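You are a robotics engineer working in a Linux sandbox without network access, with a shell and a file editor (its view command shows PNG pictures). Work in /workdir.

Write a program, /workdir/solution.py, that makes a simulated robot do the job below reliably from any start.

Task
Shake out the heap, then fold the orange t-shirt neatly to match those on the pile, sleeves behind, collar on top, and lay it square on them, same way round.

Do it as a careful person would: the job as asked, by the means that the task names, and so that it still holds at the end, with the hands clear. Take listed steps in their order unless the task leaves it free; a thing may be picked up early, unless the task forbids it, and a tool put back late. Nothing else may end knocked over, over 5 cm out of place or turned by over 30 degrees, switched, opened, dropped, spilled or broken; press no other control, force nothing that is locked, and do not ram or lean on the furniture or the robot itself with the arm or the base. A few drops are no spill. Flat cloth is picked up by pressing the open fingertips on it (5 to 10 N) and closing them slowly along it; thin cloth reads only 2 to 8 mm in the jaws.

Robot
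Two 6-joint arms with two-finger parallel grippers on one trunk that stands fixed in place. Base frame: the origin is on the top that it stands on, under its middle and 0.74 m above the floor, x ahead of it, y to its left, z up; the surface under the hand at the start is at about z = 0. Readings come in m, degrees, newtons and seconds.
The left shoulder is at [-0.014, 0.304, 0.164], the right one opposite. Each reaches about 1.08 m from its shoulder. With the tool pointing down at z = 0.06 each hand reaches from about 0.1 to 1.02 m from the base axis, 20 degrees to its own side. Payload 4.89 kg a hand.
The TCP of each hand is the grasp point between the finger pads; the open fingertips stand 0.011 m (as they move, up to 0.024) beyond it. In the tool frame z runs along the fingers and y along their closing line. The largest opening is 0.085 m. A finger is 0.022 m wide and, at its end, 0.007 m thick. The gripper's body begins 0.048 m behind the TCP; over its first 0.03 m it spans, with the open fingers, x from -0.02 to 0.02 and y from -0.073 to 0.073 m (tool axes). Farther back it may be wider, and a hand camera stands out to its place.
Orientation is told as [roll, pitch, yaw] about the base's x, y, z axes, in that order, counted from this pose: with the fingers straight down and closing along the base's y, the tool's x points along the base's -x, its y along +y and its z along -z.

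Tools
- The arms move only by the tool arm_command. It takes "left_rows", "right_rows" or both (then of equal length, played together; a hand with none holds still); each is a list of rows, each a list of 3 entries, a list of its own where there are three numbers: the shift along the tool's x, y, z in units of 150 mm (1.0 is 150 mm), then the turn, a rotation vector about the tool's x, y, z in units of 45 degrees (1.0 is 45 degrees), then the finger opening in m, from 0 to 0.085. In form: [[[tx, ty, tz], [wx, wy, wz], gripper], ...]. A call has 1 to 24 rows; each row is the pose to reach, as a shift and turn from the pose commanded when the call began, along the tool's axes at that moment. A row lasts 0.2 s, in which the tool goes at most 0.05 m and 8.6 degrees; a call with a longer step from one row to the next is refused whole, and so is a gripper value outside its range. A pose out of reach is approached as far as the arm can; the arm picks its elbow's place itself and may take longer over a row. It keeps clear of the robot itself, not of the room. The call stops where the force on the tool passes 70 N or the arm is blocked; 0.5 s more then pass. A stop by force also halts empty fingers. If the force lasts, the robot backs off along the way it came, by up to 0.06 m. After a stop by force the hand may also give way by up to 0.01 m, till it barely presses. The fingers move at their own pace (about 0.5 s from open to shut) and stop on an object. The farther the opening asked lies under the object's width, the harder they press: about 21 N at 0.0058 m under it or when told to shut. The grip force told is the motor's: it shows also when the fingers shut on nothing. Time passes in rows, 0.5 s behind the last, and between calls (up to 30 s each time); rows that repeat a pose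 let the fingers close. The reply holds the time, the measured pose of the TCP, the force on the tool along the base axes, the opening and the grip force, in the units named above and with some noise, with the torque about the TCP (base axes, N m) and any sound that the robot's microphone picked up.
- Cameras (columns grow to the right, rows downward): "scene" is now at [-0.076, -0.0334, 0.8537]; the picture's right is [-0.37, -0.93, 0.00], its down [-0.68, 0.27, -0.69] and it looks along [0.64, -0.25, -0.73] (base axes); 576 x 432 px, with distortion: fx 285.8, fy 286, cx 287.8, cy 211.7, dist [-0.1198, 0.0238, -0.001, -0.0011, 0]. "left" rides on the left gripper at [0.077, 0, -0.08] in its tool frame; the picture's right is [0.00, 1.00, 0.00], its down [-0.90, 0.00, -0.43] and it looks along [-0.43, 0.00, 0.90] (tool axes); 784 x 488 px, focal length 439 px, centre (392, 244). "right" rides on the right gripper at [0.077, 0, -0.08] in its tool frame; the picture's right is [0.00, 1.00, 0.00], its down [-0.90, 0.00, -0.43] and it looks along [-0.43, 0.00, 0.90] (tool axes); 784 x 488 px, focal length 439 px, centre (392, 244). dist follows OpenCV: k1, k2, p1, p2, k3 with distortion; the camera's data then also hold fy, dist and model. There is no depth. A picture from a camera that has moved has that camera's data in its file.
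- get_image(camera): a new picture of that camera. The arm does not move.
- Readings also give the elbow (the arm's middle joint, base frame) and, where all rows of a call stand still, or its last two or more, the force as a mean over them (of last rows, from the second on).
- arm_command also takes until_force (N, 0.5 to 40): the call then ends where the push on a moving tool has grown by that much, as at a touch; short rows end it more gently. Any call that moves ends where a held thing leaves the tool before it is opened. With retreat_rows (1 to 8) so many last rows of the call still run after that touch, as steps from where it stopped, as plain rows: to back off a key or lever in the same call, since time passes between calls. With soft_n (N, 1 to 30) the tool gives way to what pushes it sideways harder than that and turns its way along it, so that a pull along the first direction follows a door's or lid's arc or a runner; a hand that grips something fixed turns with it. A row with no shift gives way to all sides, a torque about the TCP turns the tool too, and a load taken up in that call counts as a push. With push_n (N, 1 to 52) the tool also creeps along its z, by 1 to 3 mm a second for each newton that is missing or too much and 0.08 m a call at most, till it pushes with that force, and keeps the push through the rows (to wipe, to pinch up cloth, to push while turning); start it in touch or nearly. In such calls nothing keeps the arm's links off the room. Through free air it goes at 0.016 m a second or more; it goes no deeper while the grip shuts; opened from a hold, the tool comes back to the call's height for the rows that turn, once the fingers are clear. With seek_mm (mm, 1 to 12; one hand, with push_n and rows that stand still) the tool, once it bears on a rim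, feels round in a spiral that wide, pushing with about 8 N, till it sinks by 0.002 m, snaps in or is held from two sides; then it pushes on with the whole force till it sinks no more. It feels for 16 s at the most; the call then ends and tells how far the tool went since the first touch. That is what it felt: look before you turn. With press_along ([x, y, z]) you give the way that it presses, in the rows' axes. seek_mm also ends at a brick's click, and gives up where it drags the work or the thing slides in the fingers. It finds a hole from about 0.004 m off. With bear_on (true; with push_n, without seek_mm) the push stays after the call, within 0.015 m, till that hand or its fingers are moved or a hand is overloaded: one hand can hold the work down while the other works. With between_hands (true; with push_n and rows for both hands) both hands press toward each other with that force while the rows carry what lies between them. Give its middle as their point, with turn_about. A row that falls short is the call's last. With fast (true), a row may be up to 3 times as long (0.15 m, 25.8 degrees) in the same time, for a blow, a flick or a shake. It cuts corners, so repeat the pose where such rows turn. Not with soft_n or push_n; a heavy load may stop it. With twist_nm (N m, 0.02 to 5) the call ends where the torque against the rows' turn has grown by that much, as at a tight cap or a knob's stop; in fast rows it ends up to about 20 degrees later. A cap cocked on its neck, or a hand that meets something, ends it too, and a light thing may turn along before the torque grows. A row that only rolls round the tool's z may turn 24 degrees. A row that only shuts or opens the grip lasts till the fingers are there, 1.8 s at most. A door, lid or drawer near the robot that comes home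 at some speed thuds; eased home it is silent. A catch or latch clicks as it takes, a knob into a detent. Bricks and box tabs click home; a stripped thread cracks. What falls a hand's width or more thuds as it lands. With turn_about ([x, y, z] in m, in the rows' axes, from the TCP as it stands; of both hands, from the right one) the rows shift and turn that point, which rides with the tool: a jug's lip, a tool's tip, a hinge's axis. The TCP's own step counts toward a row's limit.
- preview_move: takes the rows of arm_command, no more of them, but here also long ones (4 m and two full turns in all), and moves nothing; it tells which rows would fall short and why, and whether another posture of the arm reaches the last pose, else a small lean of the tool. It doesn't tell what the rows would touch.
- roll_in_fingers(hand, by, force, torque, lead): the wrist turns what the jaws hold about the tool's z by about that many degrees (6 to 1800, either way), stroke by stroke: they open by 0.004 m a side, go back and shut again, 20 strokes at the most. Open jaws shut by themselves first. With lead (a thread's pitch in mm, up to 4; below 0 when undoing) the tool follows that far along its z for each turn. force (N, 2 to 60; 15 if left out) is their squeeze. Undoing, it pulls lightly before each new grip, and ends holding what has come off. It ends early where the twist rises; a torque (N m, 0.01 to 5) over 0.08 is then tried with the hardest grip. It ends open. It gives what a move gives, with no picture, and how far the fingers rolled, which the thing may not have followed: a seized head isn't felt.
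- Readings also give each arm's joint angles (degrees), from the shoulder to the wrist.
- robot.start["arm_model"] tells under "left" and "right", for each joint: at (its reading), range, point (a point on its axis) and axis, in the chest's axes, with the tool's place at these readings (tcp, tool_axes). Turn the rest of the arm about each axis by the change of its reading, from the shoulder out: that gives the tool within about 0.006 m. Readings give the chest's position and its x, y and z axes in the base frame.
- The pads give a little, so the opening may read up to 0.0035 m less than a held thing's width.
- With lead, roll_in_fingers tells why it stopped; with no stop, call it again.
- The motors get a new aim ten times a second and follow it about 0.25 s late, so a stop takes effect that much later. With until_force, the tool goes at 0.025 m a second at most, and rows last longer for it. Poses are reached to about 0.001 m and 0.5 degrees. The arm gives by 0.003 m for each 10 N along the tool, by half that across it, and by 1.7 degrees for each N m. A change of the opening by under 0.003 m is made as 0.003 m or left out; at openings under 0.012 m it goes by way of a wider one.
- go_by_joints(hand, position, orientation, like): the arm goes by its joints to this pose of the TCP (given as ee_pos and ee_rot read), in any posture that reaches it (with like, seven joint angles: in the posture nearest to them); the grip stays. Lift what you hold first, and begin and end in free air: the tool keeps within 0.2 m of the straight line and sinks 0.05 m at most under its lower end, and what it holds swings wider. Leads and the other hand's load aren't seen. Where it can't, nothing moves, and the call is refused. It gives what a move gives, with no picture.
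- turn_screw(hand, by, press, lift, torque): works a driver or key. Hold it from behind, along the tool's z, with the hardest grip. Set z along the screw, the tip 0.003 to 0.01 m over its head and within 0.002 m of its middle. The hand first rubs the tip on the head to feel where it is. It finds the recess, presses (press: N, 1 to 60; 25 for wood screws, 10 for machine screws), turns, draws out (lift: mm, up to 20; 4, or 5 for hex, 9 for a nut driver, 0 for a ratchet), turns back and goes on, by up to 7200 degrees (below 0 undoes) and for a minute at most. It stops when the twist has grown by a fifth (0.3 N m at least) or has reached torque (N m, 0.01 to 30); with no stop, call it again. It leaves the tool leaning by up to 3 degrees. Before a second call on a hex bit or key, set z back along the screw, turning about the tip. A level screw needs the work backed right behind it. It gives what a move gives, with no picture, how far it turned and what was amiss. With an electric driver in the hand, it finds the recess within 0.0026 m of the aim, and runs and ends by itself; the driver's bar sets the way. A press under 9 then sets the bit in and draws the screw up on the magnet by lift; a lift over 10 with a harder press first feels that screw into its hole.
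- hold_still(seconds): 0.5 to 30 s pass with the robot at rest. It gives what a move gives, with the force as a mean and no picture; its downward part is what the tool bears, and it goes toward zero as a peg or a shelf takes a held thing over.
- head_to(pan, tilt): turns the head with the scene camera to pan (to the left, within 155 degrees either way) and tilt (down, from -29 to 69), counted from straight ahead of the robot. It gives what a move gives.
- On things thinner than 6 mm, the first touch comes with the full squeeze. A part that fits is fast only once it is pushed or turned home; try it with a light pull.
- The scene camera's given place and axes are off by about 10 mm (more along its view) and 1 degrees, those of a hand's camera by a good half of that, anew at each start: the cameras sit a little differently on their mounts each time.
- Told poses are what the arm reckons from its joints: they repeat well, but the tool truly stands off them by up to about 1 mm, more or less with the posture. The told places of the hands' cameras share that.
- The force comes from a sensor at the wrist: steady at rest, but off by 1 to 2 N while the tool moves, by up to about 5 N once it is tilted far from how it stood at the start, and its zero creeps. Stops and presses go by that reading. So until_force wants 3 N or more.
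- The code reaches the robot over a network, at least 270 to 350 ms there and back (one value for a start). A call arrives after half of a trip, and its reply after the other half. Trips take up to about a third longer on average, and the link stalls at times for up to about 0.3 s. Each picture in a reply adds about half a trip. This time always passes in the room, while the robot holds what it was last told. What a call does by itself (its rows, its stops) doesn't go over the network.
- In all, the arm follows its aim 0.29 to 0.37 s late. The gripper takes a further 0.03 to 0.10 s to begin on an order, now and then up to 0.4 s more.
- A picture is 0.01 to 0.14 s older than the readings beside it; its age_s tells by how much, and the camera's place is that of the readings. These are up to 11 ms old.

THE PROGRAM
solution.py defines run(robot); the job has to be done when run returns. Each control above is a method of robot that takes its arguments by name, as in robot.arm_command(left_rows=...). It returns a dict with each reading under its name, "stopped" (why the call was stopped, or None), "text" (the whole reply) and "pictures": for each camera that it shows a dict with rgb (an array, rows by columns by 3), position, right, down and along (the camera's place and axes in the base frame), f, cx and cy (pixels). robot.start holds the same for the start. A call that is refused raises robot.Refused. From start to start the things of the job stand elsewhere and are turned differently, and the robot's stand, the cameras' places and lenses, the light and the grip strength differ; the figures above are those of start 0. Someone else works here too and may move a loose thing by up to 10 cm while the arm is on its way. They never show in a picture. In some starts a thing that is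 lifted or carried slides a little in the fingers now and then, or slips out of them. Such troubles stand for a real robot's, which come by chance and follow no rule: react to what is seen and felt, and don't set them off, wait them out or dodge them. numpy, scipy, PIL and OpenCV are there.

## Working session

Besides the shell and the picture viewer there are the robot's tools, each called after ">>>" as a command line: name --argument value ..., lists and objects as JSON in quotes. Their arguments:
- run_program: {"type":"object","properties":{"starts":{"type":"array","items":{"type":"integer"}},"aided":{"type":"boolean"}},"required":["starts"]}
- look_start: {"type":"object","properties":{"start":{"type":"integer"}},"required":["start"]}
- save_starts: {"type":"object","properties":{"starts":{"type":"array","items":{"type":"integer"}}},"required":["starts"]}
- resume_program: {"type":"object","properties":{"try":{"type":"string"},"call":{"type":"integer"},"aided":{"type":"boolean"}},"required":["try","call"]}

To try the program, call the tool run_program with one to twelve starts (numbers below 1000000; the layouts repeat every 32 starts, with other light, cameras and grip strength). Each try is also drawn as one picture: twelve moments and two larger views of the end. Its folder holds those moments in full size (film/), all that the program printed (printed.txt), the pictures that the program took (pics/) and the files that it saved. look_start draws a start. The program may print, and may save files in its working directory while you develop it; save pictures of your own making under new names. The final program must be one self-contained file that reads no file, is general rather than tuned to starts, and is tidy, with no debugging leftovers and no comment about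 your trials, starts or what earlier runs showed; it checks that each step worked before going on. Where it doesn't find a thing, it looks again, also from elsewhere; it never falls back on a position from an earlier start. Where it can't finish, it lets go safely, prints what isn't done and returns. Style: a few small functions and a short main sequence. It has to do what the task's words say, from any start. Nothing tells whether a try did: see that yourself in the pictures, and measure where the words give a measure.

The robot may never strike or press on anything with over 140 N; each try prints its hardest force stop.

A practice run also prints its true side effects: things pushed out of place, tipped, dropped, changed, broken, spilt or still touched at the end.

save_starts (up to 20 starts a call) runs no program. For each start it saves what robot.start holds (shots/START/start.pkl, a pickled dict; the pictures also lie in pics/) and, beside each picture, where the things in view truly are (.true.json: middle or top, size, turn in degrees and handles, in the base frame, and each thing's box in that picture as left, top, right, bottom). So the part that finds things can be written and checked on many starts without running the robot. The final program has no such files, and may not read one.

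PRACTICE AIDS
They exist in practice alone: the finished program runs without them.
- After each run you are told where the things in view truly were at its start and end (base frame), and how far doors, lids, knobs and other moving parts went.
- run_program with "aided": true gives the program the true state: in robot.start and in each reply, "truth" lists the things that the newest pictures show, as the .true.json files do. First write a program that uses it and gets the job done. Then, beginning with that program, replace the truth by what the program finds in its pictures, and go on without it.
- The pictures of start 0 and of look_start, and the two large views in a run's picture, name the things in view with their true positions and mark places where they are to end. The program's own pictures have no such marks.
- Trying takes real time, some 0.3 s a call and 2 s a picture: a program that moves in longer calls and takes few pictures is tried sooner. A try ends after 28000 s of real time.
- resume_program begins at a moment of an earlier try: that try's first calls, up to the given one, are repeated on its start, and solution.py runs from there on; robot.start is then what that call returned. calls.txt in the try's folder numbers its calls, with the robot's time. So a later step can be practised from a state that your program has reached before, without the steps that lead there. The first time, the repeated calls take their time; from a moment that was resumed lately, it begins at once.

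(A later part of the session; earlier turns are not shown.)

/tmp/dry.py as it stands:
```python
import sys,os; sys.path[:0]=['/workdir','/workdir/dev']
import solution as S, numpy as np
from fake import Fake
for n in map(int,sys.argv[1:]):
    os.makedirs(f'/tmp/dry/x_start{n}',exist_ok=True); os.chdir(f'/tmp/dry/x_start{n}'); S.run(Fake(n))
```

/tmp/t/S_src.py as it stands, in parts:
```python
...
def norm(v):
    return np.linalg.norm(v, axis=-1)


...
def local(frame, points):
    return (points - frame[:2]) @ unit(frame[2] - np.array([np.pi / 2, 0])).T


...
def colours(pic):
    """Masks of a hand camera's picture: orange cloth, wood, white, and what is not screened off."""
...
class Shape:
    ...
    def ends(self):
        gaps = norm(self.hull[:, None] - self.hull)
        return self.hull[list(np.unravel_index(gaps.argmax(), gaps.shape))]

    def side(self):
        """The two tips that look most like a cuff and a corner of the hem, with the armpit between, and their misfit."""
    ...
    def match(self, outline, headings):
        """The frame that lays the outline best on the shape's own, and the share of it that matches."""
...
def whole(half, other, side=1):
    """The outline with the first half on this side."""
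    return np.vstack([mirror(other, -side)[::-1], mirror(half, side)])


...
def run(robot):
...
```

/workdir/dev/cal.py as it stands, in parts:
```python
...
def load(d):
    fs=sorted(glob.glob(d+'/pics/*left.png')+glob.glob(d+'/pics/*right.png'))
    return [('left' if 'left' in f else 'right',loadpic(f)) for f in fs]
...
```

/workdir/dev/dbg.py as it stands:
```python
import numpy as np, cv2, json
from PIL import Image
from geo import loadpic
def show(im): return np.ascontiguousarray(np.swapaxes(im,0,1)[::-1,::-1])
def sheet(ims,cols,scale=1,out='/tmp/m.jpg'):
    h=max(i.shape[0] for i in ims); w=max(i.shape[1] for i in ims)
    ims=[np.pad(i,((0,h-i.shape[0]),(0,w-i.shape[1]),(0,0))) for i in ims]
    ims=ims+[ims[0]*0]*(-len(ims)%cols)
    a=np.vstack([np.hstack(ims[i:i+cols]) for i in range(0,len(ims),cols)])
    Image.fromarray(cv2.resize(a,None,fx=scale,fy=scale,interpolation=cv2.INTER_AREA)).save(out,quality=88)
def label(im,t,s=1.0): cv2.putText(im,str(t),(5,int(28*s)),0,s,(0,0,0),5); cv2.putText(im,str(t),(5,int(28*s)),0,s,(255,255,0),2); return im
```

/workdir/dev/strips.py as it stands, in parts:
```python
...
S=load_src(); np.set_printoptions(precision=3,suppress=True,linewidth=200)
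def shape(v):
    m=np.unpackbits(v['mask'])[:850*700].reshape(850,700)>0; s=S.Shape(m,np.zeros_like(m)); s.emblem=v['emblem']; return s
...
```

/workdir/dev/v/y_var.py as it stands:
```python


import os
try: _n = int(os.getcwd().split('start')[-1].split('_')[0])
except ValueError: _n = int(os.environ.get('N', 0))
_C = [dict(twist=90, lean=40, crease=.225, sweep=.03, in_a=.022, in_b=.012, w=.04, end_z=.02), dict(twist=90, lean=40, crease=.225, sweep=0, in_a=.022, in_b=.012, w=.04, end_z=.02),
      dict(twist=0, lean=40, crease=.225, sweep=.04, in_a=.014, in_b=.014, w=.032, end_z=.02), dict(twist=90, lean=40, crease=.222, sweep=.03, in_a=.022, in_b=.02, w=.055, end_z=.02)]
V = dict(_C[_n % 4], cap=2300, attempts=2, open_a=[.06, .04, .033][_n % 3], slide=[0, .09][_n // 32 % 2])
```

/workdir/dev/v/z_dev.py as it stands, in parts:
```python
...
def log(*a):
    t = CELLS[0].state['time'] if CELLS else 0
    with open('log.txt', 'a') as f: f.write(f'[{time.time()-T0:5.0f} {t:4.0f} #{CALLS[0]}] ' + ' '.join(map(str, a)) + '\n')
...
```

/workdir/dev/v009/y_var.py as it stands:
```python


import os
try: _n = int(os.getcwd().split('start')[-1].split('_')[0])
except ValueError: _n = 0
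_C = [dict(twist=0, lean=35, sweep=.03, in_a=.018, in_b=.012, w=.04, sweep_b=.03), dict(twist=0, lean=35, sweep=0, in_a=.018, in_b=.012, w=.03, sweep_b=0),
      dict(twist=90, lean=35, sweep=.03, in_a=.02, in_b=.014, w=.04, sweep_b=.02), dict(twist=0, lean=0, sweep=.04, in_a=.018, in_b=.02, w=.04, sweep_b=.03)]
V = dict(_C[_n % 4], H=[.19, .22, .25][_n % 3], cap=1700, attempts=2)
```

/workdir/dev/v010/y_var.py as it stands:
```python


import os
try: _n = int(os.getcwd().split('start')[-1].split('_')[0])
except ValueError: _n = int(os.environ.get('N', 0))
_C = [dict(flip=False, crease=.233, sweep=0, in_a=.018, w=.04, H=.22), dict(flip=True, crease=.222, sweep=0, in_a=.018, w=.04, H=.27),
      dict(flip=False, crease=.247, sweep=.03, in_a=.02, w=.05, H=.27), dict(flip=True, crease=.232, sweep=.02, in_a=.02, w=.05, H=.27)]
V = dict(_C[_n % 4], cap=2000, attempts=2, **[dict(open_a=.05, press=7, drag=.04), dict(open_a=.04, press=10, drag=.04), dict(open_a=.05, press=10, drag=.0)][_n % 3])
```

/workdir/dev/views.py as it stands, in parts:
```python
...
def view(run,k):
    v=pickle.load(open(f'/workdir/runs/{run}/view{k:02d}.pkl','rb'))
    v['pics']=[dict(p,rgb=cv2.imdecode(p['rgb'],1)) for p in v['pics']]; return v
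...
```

View /tmp/m.jpg

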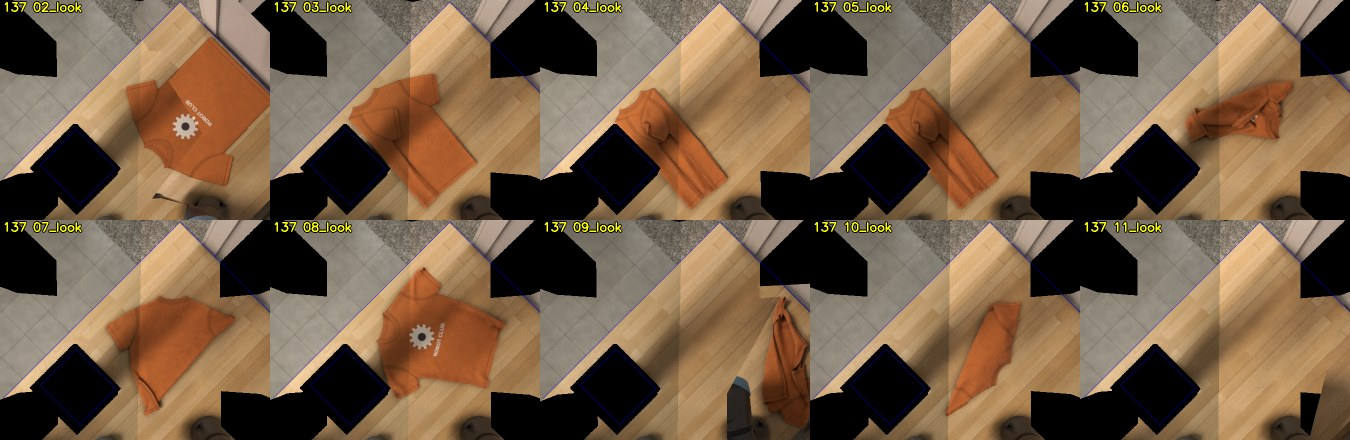

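```bash
cd /workdir; grep -n "sweep" dev/v009/*.py dev/v010/*.py | cut -c1-220; cat dev/dry.py; cat dev/strips.py; ls shots | head -50; grep -h find_table runs/01[01]_*/log.txt | awk '{$1=$2=$3="";print}' | head -30
```

```text
dev/v009/c_cell.py:187:    def release(self, hands=BOTH, sweep=(0, 0)):
dev/v009/c_cell.py:192:        away[:, hands, :2] += sweep
dev/v009/d_task.py:192:def carry(cell, tracks, opening=0.04, sweep=(0, 0)):
dev/v009/d_task.py:196:    cell.release(BOTH, sweep)
dev/v009/d_task.py:201:    carry(cell, side_tracks(frame[None], side), sweep=-side * V["sweep_b"] * unit(frame[2] - np.pi / 2))
dev/v009/d_task.py:213:    carry(cell, cross_tracks(frame[None], grips), V["w"], -V["sweep"] * unit(frame[2]))
dev/v009/y_var.py:6:_C = [dict(twist=0, lean=35, sweep=.03, in_a=.018, in_b=.012, w=.04, sweep_b=.03), dict(twist=0, lean=35, sweep=0, in_a=.018, in_b=.012, w=.03, sweep_b=0),
dev/v009/y_var.py:7:      dict(twist=90, lean=35, sweep=.03, in_a=.02, in_b=.014, w=.04, sweep_b=.02), dict(twist=0, lean=0, sweep=.04, in_a=.018, in_b=.02, w=.04, sweep_b=.03)]
dev/v010/c_cell.py:202:    def release(self, hands=BOTH, sweep=(0, 0)):
dev/v010/c_cell.py:207:        away[:, hands, :2] += sweep
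dev/v010/d_task.py:195:def carry(cell, tracks, opening, thickness, sweep=(0, 0)):
dev/v010/d_task.py:199:    cell.release(BOTH, sweep)
dev/v010/d_task.py:217:    carry(cell, cross_tracks(seen[None], grips), V["w"], 0.0024, -V["sweep"] * unit(seen[2]))
dev/v010/y_var.py:6:_C = [dict(flip=False, crease=.233, sweep=0, in_a=.018, w=.04, H=.22), dict(flip=True, crease=.222, sweep=0, in_a=.018, w=.04, H=.27),
dev/v010/y_var.py:7:      dict(flip=False, crease=.247, sweep=.03, in_a=.02, w=.05, H=.27), dict(flip=True, crease=.232, sweep=.02, in_a=.02, w=.05, H=.27)]
"""Runs each step on synthetic silhouettes with the kinematic stand-in."""
import sys; sys.path.insert(0,'/workdir/dev')
from lib import *; import time, pickle, inspect
from dbg import *
from fake import Fake
S=load_src(); np.set_printoptions(precision=2,suppress=True,linewidth=220)
VERB=os.environ.get('V'); L=pickle.load(open('/workdir/dev/layouts.pkl','rb'))
S.from_above=lambda *a: [np.zeros(S.GRID.shape[:2],bool)]*4
def shape(poly,emblem=None):
    m=np.zeros(S.GRID.shape[:2],'u1'); cv2.fillPoly(m,[px(S,poly)],1); w=np.zeros_like(m)
    if emblem is not None: cv2.circle(w,px(S,emblem),24,1,-1)
    return S.Shape(m>0,w>0)
def outline(l,r): return np.vstack([r,S.mirror(l,-1)[::-1]])
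def cell(n):
    r=Fake(n); c=S.Cell(r); l=L[n]; a=np.radians(round(l['angle']/45)*45)
    c.room.table=np.array([*(l['hi'][0]*S.unit(a)+l['hi'][1]*S.unit(a-np.pi/2)),a])
    p=l['pile'][0] if l['pile'] else l['guess']
    c.room.pile=np.array([*p[0],np.radians(p[1])]); c.room.pile_size=np.array([.215,.244])
    c.picture=lambda h: None; c.without_pile=lambda p: p; c.measure_pile=lambda p: (c.look_down(p,0),1)
    def look_down(*a):
        S.Cell.look_down(c,*a); return c.look()
    c.look_down=look_down
    c.notes=[]; c.worst=1; c.goals=[]
    ch,pl,es=c.room.choose,c.room.plan,c.room.ease
    def choose(foot,tr):
        t=time.time(); r=ch(foot,tr); c.notes.append(f'ch {r[1][0]:.1f} ({time.time()-t:.1f}s)'); c.goals+=[(g,np.array(foot)) for g in r[0]]; return r
    def ease(*a): r=es(*a); c.eases.append(r); return r
    def plan(*a):
        t=time.time(); c.eases=[]
        try: r=pl(*a)
        except S.Trouble:
            e=max(c.eases,key=lambda e:e[2]); g=c.room.gaps(e[0]); i,j=np.unravel_index(g.argmin(),g.shape)
            c.notes.append(f"best {e[2]:.3f} at {i} {'LRG'[j//25]}{j%25} {e[0][i,0]} {e[0][i,1]}"); raise
        e=[e for e in c.eases if e[0] is r[1]][0]; c.notes.append(f'pl#{r[0]} {e[1]:.0f} {e[2]:.3f} ({len(c.eases)},{time.time()-t:.1f}s)'); c.plan=r[1]
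        if c.goals: c.goal=c.goals[r[0]%len(c.goals)]
        return r
    c.eases=[]; c.room.choose,c.room.plan,c.room.ease=choose,plan,ease
    send=c.send
    def s2(path,hands=S.BOTH,**k):
        g=c.room.gaps(np.array(path)); i,j=np.unravel_index(g.argmin(),g.shape); c.worst=min(c.worst,g.min())
        if VERB and g.min()<-.008: print('        !','/'.join(f.function for f in inspect.stack()[1:4]),i,len(path),'LRG'[j//25],j%25,g.min().round(3),*np.array(path)[i])
        send(path,hands,**k); r.yaw_hint={h:np.array(path)[-1,h,3] for h in hands}; r.fix_joints()
    c.send=s2
    c.overview()
    return c
def draw(c,title,polys):
    im=np.full((*S.GRID.shape[:2],3),90,'u1'); im[c.room.free(S.GRID)>0]=(215,190,150)
    cv2.polylines(im,[px(S,S.place(c.room.pile,c.room.pile_size/2*np.array([[1,1],[1,-1],[-1,-1],[-1,1]])))],True,(0,0,255),2)
    for p,col in zip(polys,((200,100,30),(0,140,0),(0,0,0))): cv2.polylines(im,[px(S,p)],True,col,2)
    for h in (0,1): p=c.plan[S.STEPS:,h]; col=[(255,0,0),(0,0,255)][h]; cv2.polylines(im,[px(S,p[:,:2])],False,col,2); cv2.circle(im,px(S,p[0,:2]),6,col,-1)
    return label(show(im)[60:560,130:730].copy(),title,.9)
def step(c,name,f):
    c.notes.clear(); c.goals.clear(); c.worst=1; t=c.state['time']; t0=time.time()
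    try: r=f()
    except S.Trouble as e: r=None; c.notes.append('TROUBLE '+str(e))
    c.overview()
    print('   ',name,*c.notes,'worst',np.round(c.worst,3),f"{c.state['time']-t:.0f}s cpu {time.time()-t0:.0f}",flush=True); return r
def fold(c,frame,ims,n,sides=(-1,1)):
    full=S.place(frame,outline(S.OPEN_SIDE,S.OPEN_SIDE)); c.shirt=shape(full,S.place(frame,[S.EMBLEM])[0])
    r=step(c,'A',lambda:S.turn_over(c,[(s,frame) for s in sides]))
    if r is None: return
    side,f=r; half=S.place(f,S.whole(S.OPEN_SIDE,S.FOLDED_SIDE,side)); ims.append(draw(c,f'{n} A side {side}',[full,half]))
    def shows(*a):
        def look(): c.shirt=shape(*a); return c.shirt
        c.look=look
    shows(half); f2=step(c,'B',lambda:S.fold_side(c,side,f))
    if f2 is None: return
    shows(S.place(f,outline(S.FOLDED_SIDE,S.FOLDED_SIDE))); r=step(c,'C',lambda:S.fold_across(c,f2))
    pk=S.place(f2,np.array([(-.1,0),(.1,0),(.1,.25),(-.1,.25)])+[0,.245]); shows(pk,None)
    if r is not None: step(c,'D',lambda:S.lay_on_pile(c,r)); ims.append(draw(c,f'{n} D',[pk]))
def laid_frame(c,side):
    g,foot=c.goal; w=S.place(g,foot); P=S.mirror([(0.28, 0.38), (0.182, 0), (0.058, 0.498), (-0.14, 0.465), (-0.182, 0.3), (-0.182, 0)],side)
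    hem=(w[1]+w[5])/2; f=np.array([*hem,S.heading(w[4]-w[5])]); return f,int(np.sign(S.local(f,w[1])[0]))
if __name__=='__main__':
    ims=[]
    for n in map(int,sys.argv[1:]):
        c=cell(n); sh=L[n]['shirt']; print(n); sides=(-1,1)
        if sh['lies_open']>.9:
            q=np.array(sh['own_corners'])[:,:2]; hem=(q[0]+q[1])/2; frame=np.array([*hem,S.heading(np.array(sh['neck'][:2])-hem)])
        else:
            ctr=np.array(sh['centre'][:2]); c.shirt=shape(ctr+.09*S.unit(np.arange(12)*np.pi/6)); step(c,'dangle',lambda:S.dangle(c,c.shirt))
            g,foot=c.goal; rope=S.place(g,[(-.02,0),(.02,0),(.08,-.3),(.02,-.52),(-.02,-.52),(-.08,-.3)]); ims.append(draw(c,f'{n} dangle',[rope]))
            c.shirt=shape(rope)
            step(c,'ends',lambda:S.spread_by_ends(c,c.shirt)); g,foot=c.goal; tri=S.place(g,np.array(foot)[[0,1,5]]); ims.append(draw(c,f'{n} ends',[rope,tri]))
            side=1-2*(n%2); held=S.line_frame(*S.mirror([S.CUFF,S.HEM],side)[::side]); frame=np.array([0,0,g[2]-held[2]+np.pi/2]); frame[:2]=g[:2]-S.place(frame,[held[:2]])[0]
            full=S.place(frame,outline(S.OPEN_SIDE,S.OPEN_SIDE)); c.shirt=shape(full); old=c.goal; step(c,'sleeves',lambda:S.spread_by_sleeves(c,c.shirt)); g,foot=c.goal
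            if c.goal is not old: ims.append(draw(c,f'{n} sleeves',[full,S.place(g,np.array(foot)[[0,1,3,2]])])); frame=np.array([*S.place(g,[(0,foot[2][1])])[0],g[2]])
            for up in (0,):
                full=S.place(frame,outline(S.OPEN_SIDE,S.OPEN_SIDE)); c.shirt=shape(full,S.place(frame,[S.EMBLEM])[0] if up else None); old=c.goal
                step(c,f'side {side} {up}',lambda:S.spread_by_side(c,c.shirt)); g,foot=c.goal
                if c.goal is not old: ims.append(draw(c,f'{n} side {side} up {up}',[full,S.place(g,np.array(foot)[[1,0,2,3,4,5]])])); frame,side=laid_frame(c,side)
            sides=(side,)
        fold(c,frame,ims,n,sides)
    sheet(ims,7 if len(ims)>8 else 4,.45 if len(ims)>8 else .7,os.environ.get('OUT','/tmp/m.jpg'))
import sys; sys.path.insert(0,'/workdir/dev')
from views import *
S=load_src(); np.set_printoptions(precision=3,suppress=True,linewidth=200)
def shape(v):
    m=np.unpackbits(v['mask'])[:850*700].reshape(850,700)>0; s=S.Shape(m,np.zeros_like(m)); s.emblem=v['emblem']; return s
if __name__=='__main__':
  for a in sys.argv[1:]:
    r,k=a.split(':'); s=shape(view(r.replace('_','_start'),int(k)))
    o=S.whole(S.FOLDED_SIDE,S.FOLDED_SIDE) if s.area<.12 else S.whole(S.OPEN_SIDE,S.FOLDED_SIDE,1)
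    sh,f=s.match(o,np.radians(np.arange(0,360,5)))
    if s.area>.12 and sh<.8: sh,f=s.match(S.whole(S.OPEN_SIDE,S.FOLDED_SIDE,-1),np.radians(np.arange(0,360,5)))
    p=S.local(f,s.points); e=np.array([np.percentile(p[abs(p[:,1]-b)<.01,0],[0,100]) for b in (.03,.15,.25,.35,.44)])
    top=p[p[:,1]>p[:,1].max()-.012]
    print(a,round(sh,2),'edges',e.T[0],e.T[1],'w',np.diff(e).ravel(),'len',p[:,1].min().round(3),p[:,1].max().round(3),'neck',top[:,0].min().round(3),top[:,0].max().round(3))
0
1
10
11
12
13
14
15
16
17
18
19
2
20
21
22
23
24
25
26
27
28
29
3
30
31
32
38
4
44
45
5
6
7
8
9
   #10] find_table [ 0.911 -0.23 0.785]
   #9] find_table [ 0.914 -0.231 0.785]
   #10] find_table [ 0.912 -0.231 0.785]
   #10] find_table [ 0.912 -0.229 0.785]
   #9] find_table [ 0.913 -0.298 0.785]
   #10] find_table [ 0.913 -0.228 0.785]
   #10] find_table [ 0.874 -0.195 0.785]
   #10] find_table [ 0.912 -0.229 0.785]
   #10] find_table [ 0.915 -0.303 0.785]
   #9] find_table [ 0.912 -0.299 0.785]
   #10] find_table [ 0.911 -0.228 0.785]
   #10] find_table [ 0.914 -0.229 0.785]
   #9] find_table [ 0.888 -0.327 0.794]
   #10] find_table [ 0.914 -0.226 0.794]
   #9] find_table [ 0.913 -0.231 0.785]
   #10] find_table [ 0.914 -0.235 0.777]
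   #9] find_table [ 0.877 -0.196 0.785]
   #9] find_table [ 0.912 -0.301 0.785]
   #10] find_table [ 0.915 -0.23 0.785]
   #9] find_table [ 0.877 -0.193 0.794]
   #9] find_table [ 0.912 -0.229 0.785]
   #9] find_table [ 0.913 -0.228 0.785]
   #10] find_table [ 0.949 -0.267 0.785]
   #10] find_table [ 0.916 -0.231 0.785]
```

```bash
cd /workdir; python3 -c "
import pickle,numpy as np
np.set_printoptions(precision=3,suppress=True,linewidth=200)
L=pickle.load(open('dev/layouts.pkl','rb'))
for n in range(32):
    l=L[n]; print(n,round(l['angle']),np.array(l['hi']),l.get('lo'),l['pile'][0] if l['pile'] else l.get('guess'), 'heap' if l['shirt']['lies_open']<.9 else '')
" | cut -c1-200; for s in 64 65 66 68 70 74 76 85; do echo $s $(grep -E "picture|fold_across" runs/009_start$s/log.txt | grep -A1 '>> fold_across' | tail -1); done
```

```text
0 46 [0.42  0.866] None ([0.253, 0.147], 45.0) 
1 41 [0.442 0.846] None ([0.248, 0.115], 50.0) 
2 45 [0.471 0.858] None ([0.257, 0.182], 52.0) 
3 42 [0.473 0.91 ] None ([0.2394469678401947, 0.15985655784606934], 43.15238952636719) 
4 45 [0.498 0.834] None ([0.2724061608314514, 0.17931078374385834], 41.820186614990234) 
5 46 [0.51 0.83] None ([0.26147395372390747, 0.197071835398674], 53.61565017700195) 
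6 46 [0.462 0.747] None ([0.213, 0.223], 41.0) heap
7 44 [0.482 0.801] None ([0.265, 0.192], 44.0) 
8 46 [0.483 0.814] None ([0.24, 0.186], 49.0) 
9 45 [0.436 0.847] None ([0.25, 0.109], 47.0) 
10 45 [0.496 0.82 ] None ([0.282, 0.173], 39.0) 
11 46 [0.498 0.811] None ([0.255, 0.205], 52.0) 
12 45 [0.496 0.833] None ([0.247, 0.208], 51.0) heap
13 46 [0.48  0.808] None ([0.271, 0.189], 44.0) heap
14 45 [0.512 0.791] None ([0.244, 0.208], 40.0) 
15 47 [0.493 0.798] None ([0.264, 0.185], 51.0) 
16 0 [0.704 0.594] None ([0.518, 0.147], -8.0) heap
17 0 [0.627 0.649] None ([0.452, 0.127], 5.0) heap
18 44 [0.491 0.824] None ([0.24137386679649353, 0.1836983859539032], 43.75463104248047) 
19 44 [0.518 0.761] None ([0.24466168880462646, 0.2210739552974701], 52.65065383911133) heap
20 44 [0.493 0.861] None ([0.277, 0.172], 39.0) heap
21 44 [0.486 0.679] None ([0.19176657497882843, 0.24338801205158234], 38.15721130371094) heap
22 44 [0.467 0.854] None ([0.29, 0.157], 55.0) 
23 45 [0.498 0.844] None ([0.245, 0.207], 42.0) 
24 46 [0.497 0.831] None ([0.25980067253112793, 0.17134803533554077], 45.74406433105469) heap
25 44 [0.5   0.753] None ([0.231, 0.24], 46.0) heap
26 0 [0.592 0.574] None ([0.413, 0.165], -4.0) heap
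27 44 [0.492 0.81 ] None ([0.256, 0.171], 47.0) heap
28 45 [0.503 0.805] None ([0.278, 0.183], 51.0) heap
29 44 [0.505 0.835] None ([0.278, 0.168], 44.0) 
30 45 [0.489 0.745] None ([0.209, 0.23], 51.0) heap
31 45 [0.471 0.776] None ([0.214, 0.22], 52.0) heap
64
65
66 [ 1062 114 #44] picture 4 look
68 [ 724 101 #40] picture 4 look
70
74 [ 1795 236 #103] picture 7 look
76
85
```

```bash
cd /workdir; grep -l fold_across runs/*/log.txt | tr '\n' ' '; echo; cat dev/v009/y_var.py | tail -3; A=""; for f in $(grep -l '>> fold_across' runs/00[789]*/log.txt runs/010*/log.txt); do d=$(dirname $f); k=$(grep -E "picture|>> fold_across" $f | grep -A1 '>> fold_across' | sed -n 2p | sed 's/.*picture \([0-9]*\).*/\1/'); A="$A $(basename $d | sed 's/start//'):$k:.008"; done; echo $A; python3 dev/crop.py .75 6 $A
```

```text
runs/007_start41/log.txt runs/009_start66/log.txt runs/009_start67/log.txt runs/009_start68/log.txt runs/009_start74/log.txt runs/010_start100/log.txt runs/010_start101/log.txt runs/010_start103/log.txt runs/010_start104/log.txt runs/010_start105/log.txt runs/010_start106/log.txt runs/010_start110/log.txt runs/010_start111/log.txt runs/010_start96/log.txt runs/010_start98/log.txt runs/010_start99/log.txt runs/011_start129/log.txt runs/011_start130/log.txt runs/011_start131/log.txt runs/011_start132/log.txt runs/011_start137/log.txt runs/011_start187/log.txt 
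_C = [dict(twist=0, lean=35, sweep=.03, in_a=.018, in_b=.012, w=.04, sweep_b=.03), dict(twist=0, lean=35, sweep=0, in_a=.018, in_b=.012, w=.03, sweep_b=0),
      dict(twist=90, lean=35, sweep=.03, in_a=.02, in_b=.014, w=.04, sweep_b=.02), dict(twist=0, lean=0, sweep=.04, in_a=.018, in_b=.02, w=.04, sweep_b=.03)]
V = dict(_C[_n % 4], H=[.19, .22, .25][_n % 3], cap=1700, attempts=2)
007_41:5:.008 009_66:4:.008 009_67:4:.008 009_68:4:.008 009_74:4:.008 010_100:4:.008 010_101:4:.008 010_103:4:.008 010_104:4:.008 010_105:5:.008 010_106:4:.008 010_110:4:.008 010_111:4:.008 010_96:4:.008 010_98:4:.008 010_99:4:.008
```

View /tmp/m.jpg

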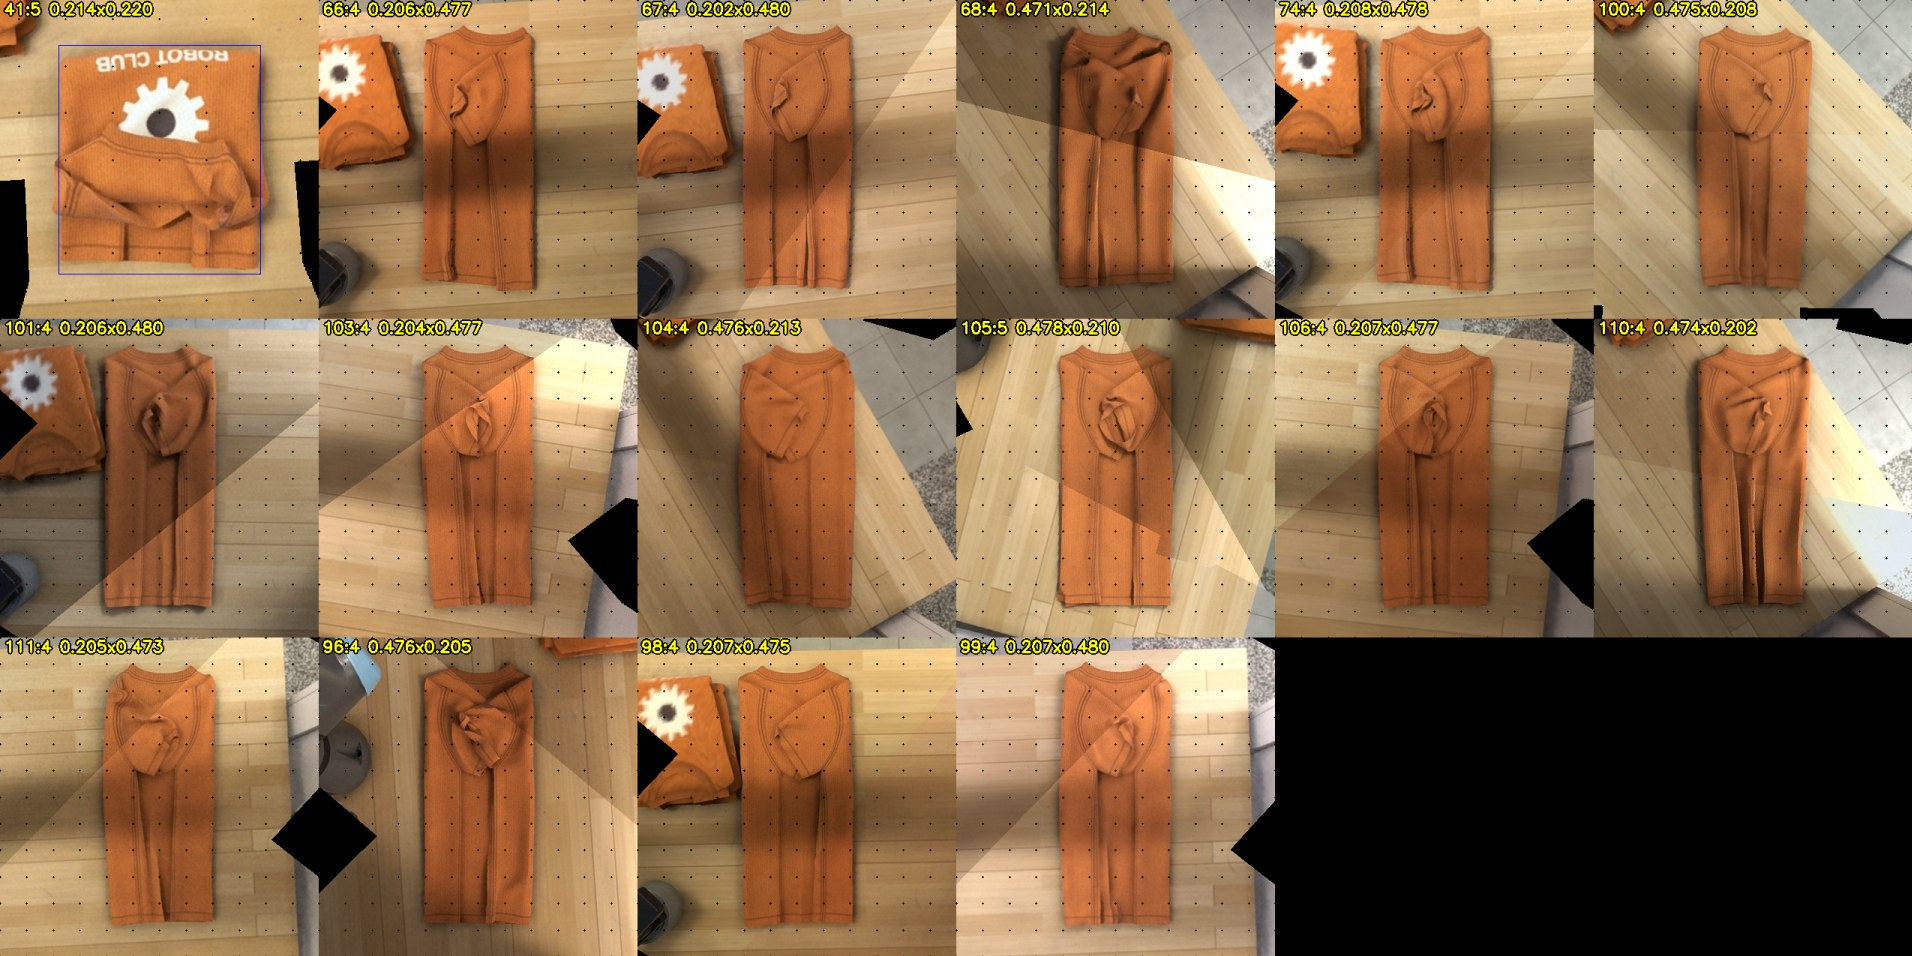

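```bash
cd /workdir; cat /tmp/n1.py; cat dev/views.py; cat dev/lib.py
```

```text
import sys; sys.path.insert(0,'/workdir/dev')
from strips import *
from dbg import sheet,label
from scipy import ndimage
norm=S.norm
def sides(s):
    tips=s.hull
    disc=np.array([r*S.unit(np.arange(24)*np.pi/12) for r in (.03,.05)]).reshape(-1,2)
    blunt=np.maximum((s.depth(tips[:,None]+disc)>0).mean(1)-.27,0)
    t=np.linspace(0,1,13)[:,None]
    chords=tips[:,None,None]*(1-t)+tips[None,:,None]*t
    notch=np.interp(t[:,0],[0,.3,1],[0,.05,0])
    L=norm(tips[:,None]-tips)
    mis=abs(-s.depth(chords)-notch).mean(-1)/.01+abs(L-.385)/.05+(blunt[:,None]+blunt)/.15
    i,j=np.unravel_index(mis.argmin(),mis.shape); return mis[i,j],tips[i],tips[j]
ims=[]
for f in sorted(glob.glob('runs/009_start*/view*.pkl')+glob.glob('runs/007_start*/view*.pkl')):
    run=f.split('/')[1]; k=int(f[-6:-4]); top=glob.glob(f'runs/{run}/top{k:02d}_look.png')
    if not top: continue
    try: v=view(run,k)
    except Exception as e: continue
    if v['mask'] is None: continue
    s=shape(v)
    if not .05<s.area<.18 or int(run[-2:]) in (41,66,67,74): continue
    m,c,h=sides(s); im=rgb_top(S,v['pics'],v['height'])
    cv2.line(im,px(S,c),px(S,h),(0,255,0),2); cv2.circle(im,px(S,c),8,(0,0,255),-1)
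    p=px(S,s.centre); im=cv2.getRectSubPix(im,(380,380),(float(p[0]),float(p[1])))
    ims.append((m,label(np.ascontiguousarray(np.swapaxes(im,0,1)[::-1,::-1]),f'{run[-2:]}:{k} {m:.1f} A{s.area:.3f}',.9)))
print(len(ims)); sheet([i for m,i in sorted(ims,key=lambda x:x[0])],8,.58)
import sys, pickle; sys.path.insert(0,'/workdir/dev')
from lib import *
from dbg import sheet, label
# usage: views.py scale cols run:k[:i] | file ...
def view(run,k):
    v=pickle.load(open(f'/workdir/runs/{run}/view{k:02d}.pkl','rb'))
    v['pics']=[dict(p,rgb=cv2.imdecode(p['rgb'],1)) for p in v['pics']]; return v
if __name__=='__main__':
    ims=[]
    for a in sys.argv[3:]:
        if ':' in a:
            r,k,*i=a.split(':'); r=r.replace('_','_start'); k=int(k)
            if k<0: k+=1+len(glob.glob(f'/workdir/runs/{r}/view*.pkl'))
            im=view(r,k)['pics'][int(i[0]) if i else 0]['rgb']
        else: im=cv2.resize(np.array(Image.open(a).convert('RGB')),(784,488))
        ims.append(label(im.copy(),a[-24:],.8))
    sheet(ims,int(sys.argv[2]),float(sys.argv[1]))
import sys, json, glob, os, numpy as np, types
from PIL import Image
sys.path[:0]=['/workdir','/workdir/dev']
def load_src(parts=('a_see','b_arm','c_cell','d_task','y_var')):
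    m=types.ModuleType('S'); src=''.join(open(f'/workdir/dev/v/{p}.py').read() for p in parts)
    open('/tmp/t/S_src.py','w').write(src)
    exec(compile(src,'/tmp/t/S_src.py','exec'),m.__dict__); return m
def pic(path):
    d=json.load(open(path[:-4]+'.json')); d={k:np.array(v) if isinstance(v,list) else v for k,v in d.items()}
    d['rgb']=np.array(Image.open(path).convert('RGB')); return d
def handpics(run):
    fs=sorted(f for f in glob.glob(run+'/pics/*.png') if 'scene' not in f)
    return [('left' if 'left' in os.path.basename(f) else 'right',pic(f),f) for f in fs]
import cv2
def rgb_top(S, pics, height):
    GRID=S.GRID; best = np.zeros(GRID.shape[:2]); out = np.zeros((*best.shape, 3), 'u1')
    for pic in pics:
        rays = np.dstack([GRID, np.full(best.shape, height)]) - pic['position']; d = np.maximum(rays @ pic['along'], 1e-3)
        u, v = ((pic[c] + pic['f'] * (rays @ pic[x]) / d).astype('f4') for c, x in (('cx', 'right'), ('cy', 'down')))
        w = cv2.remap(S.colours(pic)[3].astype('f4'), u, v, 1) / (1 + S.norm(rays[..., :2]))
        out[w > best] = cv2.remap(pic['rgb'], u, v, 1)[w > best]; best = np.maximum(best, w)
    return out
def px(S,p): return np.round((np.asarray(p)-S.CORNER)/S.CELL).astype('i4')
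```

```bash
cd /workdir; cat > dev/states.py <<'E'
"""usage: states.py scale cols run:k ... -> top crops with the side detector's tips"""
import sys; sys.path.insert(0,'/workdir/dev')
from strips import *
from dbg import sheet,label
def top(run,k,marks=None,half=.36,res=.0016):
    v=view(run,k); s=shape(v)
    g=np.stack(np.meshgrid(np.arange(half,-half,-res),np.arange(half,-half,-res)),-1)[...,::-1]+s.centre
    best=np.zeros(g.shape[:2]); out=np.zeros((*best.shape,3),'u1')
    for pic in v['pics']:
        rays=np.dstack([g,np.full(best.shape,.006)])-pic['position']; d=rays@pic['along']
        u,w=((pic[c]+pic['f']*(rays@pic[x])/d).astype('f4') for c,x in (('cx','right'),('cy','down')))
        q=cv2.remap(S.colours(dict(pic,blind=[]))[3].astype('f4'),u,w,1)/(1+S.norm(rays[...,:2])); out[q>best]=cv2.remap(pic['rgb'],u,w,1)[q>best]; best=np.maximum(best,q)
    to=lambda p: np.round((half-(np.array(p)-s.centre)[...,::-1])/res).astype('i4')
    text=marks(s,out,to,v) if marks else ''
    return label(out,f"{run.split('start')[1]}:{k} a{s.area:.3f} {text}",.7)
def side_marks(s,out,to,v):
    t,m=s.side()
    for p,c in zip(t,((0,0,255),(0,200,0))): cv2.circle(out,to(p),7,c,2)
    return f'{m:.1f}'
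if __name__=='__main__':
    sheet([top(a.split(':')[0].replace('_','_start'),int(a.split(':')[1]),side_marks) for a in sys.argv[3:]],int(sys.argv[2]),float(sys.argv[1]))
E
python3 dev/states.py .72 6 011_131:{8,9,12} 011_134:{5,6,7,10,11} 011_137:{7,8} 011_140:{5,7,8,9,10} 011_147:{5,6,9,10,11} 011_152:{5,8} 011_173:{8,11} 011_180:{5,6,9} 011_187:{5,6,7}
```

```text
(no output)
```

View /tmp/m.jpg

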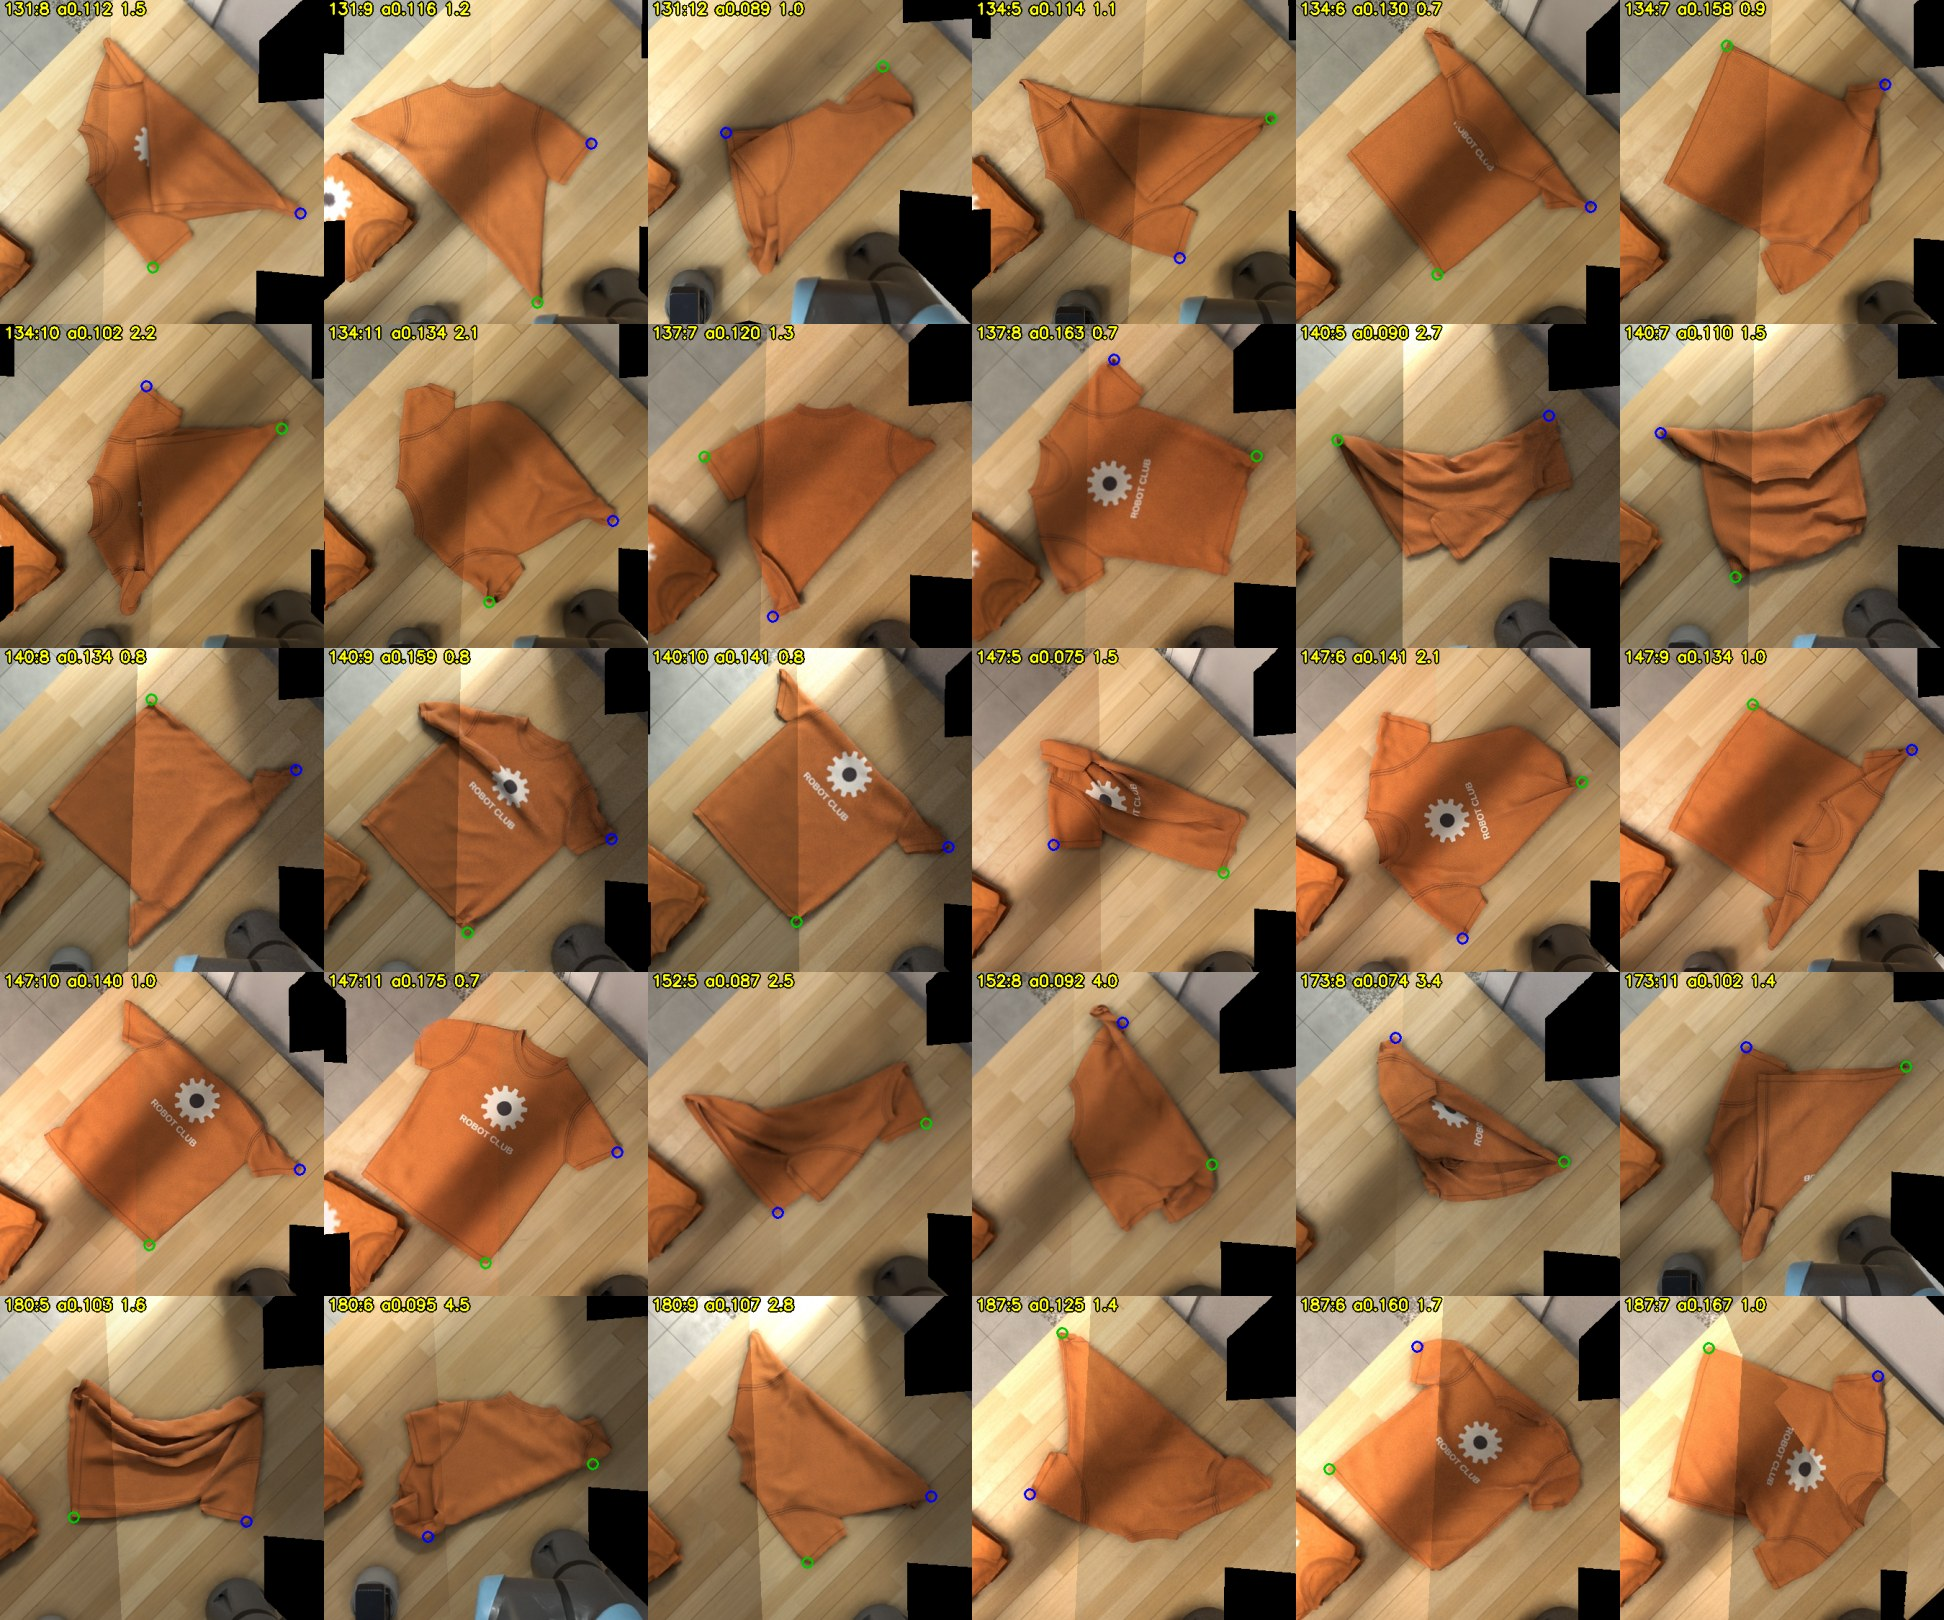

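```bash
cd /workdir; cp -r dev/v dev/v011; cat > /tmp/n2.py <<'E'
import sys; sys.path.insert(0,'/workdir/dev')
from strips import *
acc=[]
for run in ('011_start129','011_start130','011_start137','011_start132','011_start131'):
    s=shape(view(run,3))
    fits=[(side,*s.match(S.whole(S.OPEN_SIDE,S.FOLDED_SIDE,side),np.radians(np.arange(0,360,5)))) for side in (-1,1)]
    side,sh,f=max(fits,key=lambda x:x[1]); p=S.local(f,s.points)*[side,1]
    print(run,side,round(sh,2),np.array([p[abs(p[:,0]-a)<.002,1].max() for a in np.arange(-.08,.271,.015)]))
print(np.arange(-.08,.271,.015))
import re
for f in sorted(glob.glob('runs/01[01]*/log.txt')):
    L=open(f).read().split('\n')
    for i,l in enumerate(L):
        if '>> spread_by_ends' in l:
            k=int(re.findall(r'picture (\d+)','\n'.join(L[:i]))[-1]); s=shape(view(f.split('/')[1],k)); print(f.split('/')[1],k+1,S.norm(np.diff(s.ends(),axis=0)).round(3),round(s.area,3))
        if ' turn_over (' in l:
            m=[x for x in L[i:] if ' match ' in x]; 
            if m: print('   A',f.split('/')[1],l.split('turn_over')[1],m[0].split('match')[1])
E
python3 /tmp/n2.py
```

```text
011_start129 1 0.98 [0.478 0.485 0.49  0.483 0.479 0.477 0.478 0.479 0.483 0.492 0.487 0.478 0.473 0.467 0.462 0.455 0.449 0.442 0.434 0.429 0.419 0.41  0.4   0.39 ]
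011_start130 1 1.0 [0.48  0.485 0.493 0.486 0.483 0.482 0.482 0.484 0.49  0.494 0.483 0.478 0.471 0.466 0.461 0.454 0.45  0.443 0.433 0.423 0.415 0.403 0.393 0.38 ]
011_start137 1 1.0 [0.475 0.484 0.485 0.479 0.476 0.474 0.476 0.478 0.484 0.491 0.483 0.477 0.471 0.467 0.463 0.457 0.451 0.444 0.435 0.428 0.418 0.41  0.4   0.393]
011_start132 -1 0.92 [0.482 0.487 0.498 0.495 0.49  0.487 0.486 0.485 0.49  0.495 0.494 0.483 0.476 0.471 0.464 0.457 0.452 0.445 0.438 0.427 0.416 0.407 0.396 0.387]
011_start131 -1 0.97 [0.479 0.485 0.492 0.486 0.483 0.482 0.482 0.484 0.488 0.495 0.486 0.476 0.47  0.466 0.458 0.453 0.448 0.441 0.431 0.423 0.415 0.404 0.394 0.38 ]
[-0.08  -0.065 -0.05  -0.035 -0.02  -0.005  0.01   0.025  0.04   0.055  0.07   0.085  0.1    0.115  0.13   0.145  0.16   0.175  0.19   0.205  0.22   0.235  0.25   0.265]
   A 010_start100  (-1, [ 0.5   -0.431  1.605])   (1.000, [ 0.507 -0.429  1.591]) 
   A 010_start101  (1, [ 0.194 -0.252  0.795])   (1.000, [ 0.18  -0.242  0.814]) 
   A 010_start103  (-1, [ 0.368 -0.43   0.955])   (1.000, [ 0.383 -0.457  0.974]) 
   A 010_start104  (-1, [ 0.586 -0.381  1.864])   (0.782, [ 0.605 -0.374  1.833]) 
   A 010_start105  (1, [ 0.681 -0.372  2.626])   (1.000, [ 0.669 -0.392  2.636]) 
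   A 010_start106  (-1, [ 0.372 -0.432  0.918])   (0.983, [ 0.377 -0.442  0.889]) 
   A 010_start110  (-1, [ 0.531 -0.369  1.788])   (0.966, [ 0.564 -0.365  1.815]) 
   A 010_start111  (-1, [ 0.337 -0.403  0.688])   (1.000, [ 0.344 -0.426  0.701]) 
   A 010_start96  (1, [ 0.5   -0.464  2.268])   (0.916, [ 0.484 -0.465  2.278]) 
   A 010_start97  (1, [ 0.69  -0.396  2.629])   (0.681, [ 0.691 -0.404  2.65 ]) 
010_start97 10 [0.558] 0.076
   A 010_start98  (1, [ 0.19  -0.245  0.791])   (1.000, [ 0.177 -0.235  0.812]) 
   A 010_start99  (-1, [ 0.341 -0.396  0.754])   (0.983, [ 0.348 -0.398  0.728]) 
   A 011_start129  (1, [ 0.611 -0.41   2.539])   (0.983, [ 0.606 -0.414  2.619]) 
   A 011_start130  (1, [ 0.172 -0.233  0.705])   (1.000, [ 0.159 -0.226  0.694]) 
   A 011_start131  (-1, [ 0.378 -0.435  0.758])   (0.975, [ 0.388 -0.455  0.77 ]) 
011_start131 8 [0.55] 0.088
011_start131 12 [0.461] 0.062
   A 011_start132  (-1, [ 0.54  -0.447  1.631])   (0.924, [ 0.563 -0.456  1.639]) 
011_start134 5 [0.562] 0.068
   A 011_start137  (1, [ 0.165 -0.293  0.691])   (1.000, [ 0.152 -0.275  0.703]) 
011_start137 11 [0.536] 0.059
011_start140 5 [0.508] 0.068
011_start140 7 [0.516] 0.047
011_start147 5 [0.461] 0.047
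011_start147 9 [0.533] 0.072
011_start152 5 [0.508] 0.056
011_start152 7 [0.528] 0.072
011_start173 5 [0.52] 0.069
011_start173 8 [0.458] 0.056
011_start173 11 [0.504] 0.058
011_start180 5 [0.45] 0.06
011_start180 9 [0.52] 0.066
011_start187 5 [0.515] 0.055
   A 011_start187  (-1, [ 0.261 -0.035 -0.784])   (0.765, [ 0.233 -0.059 -0.742]) 
```

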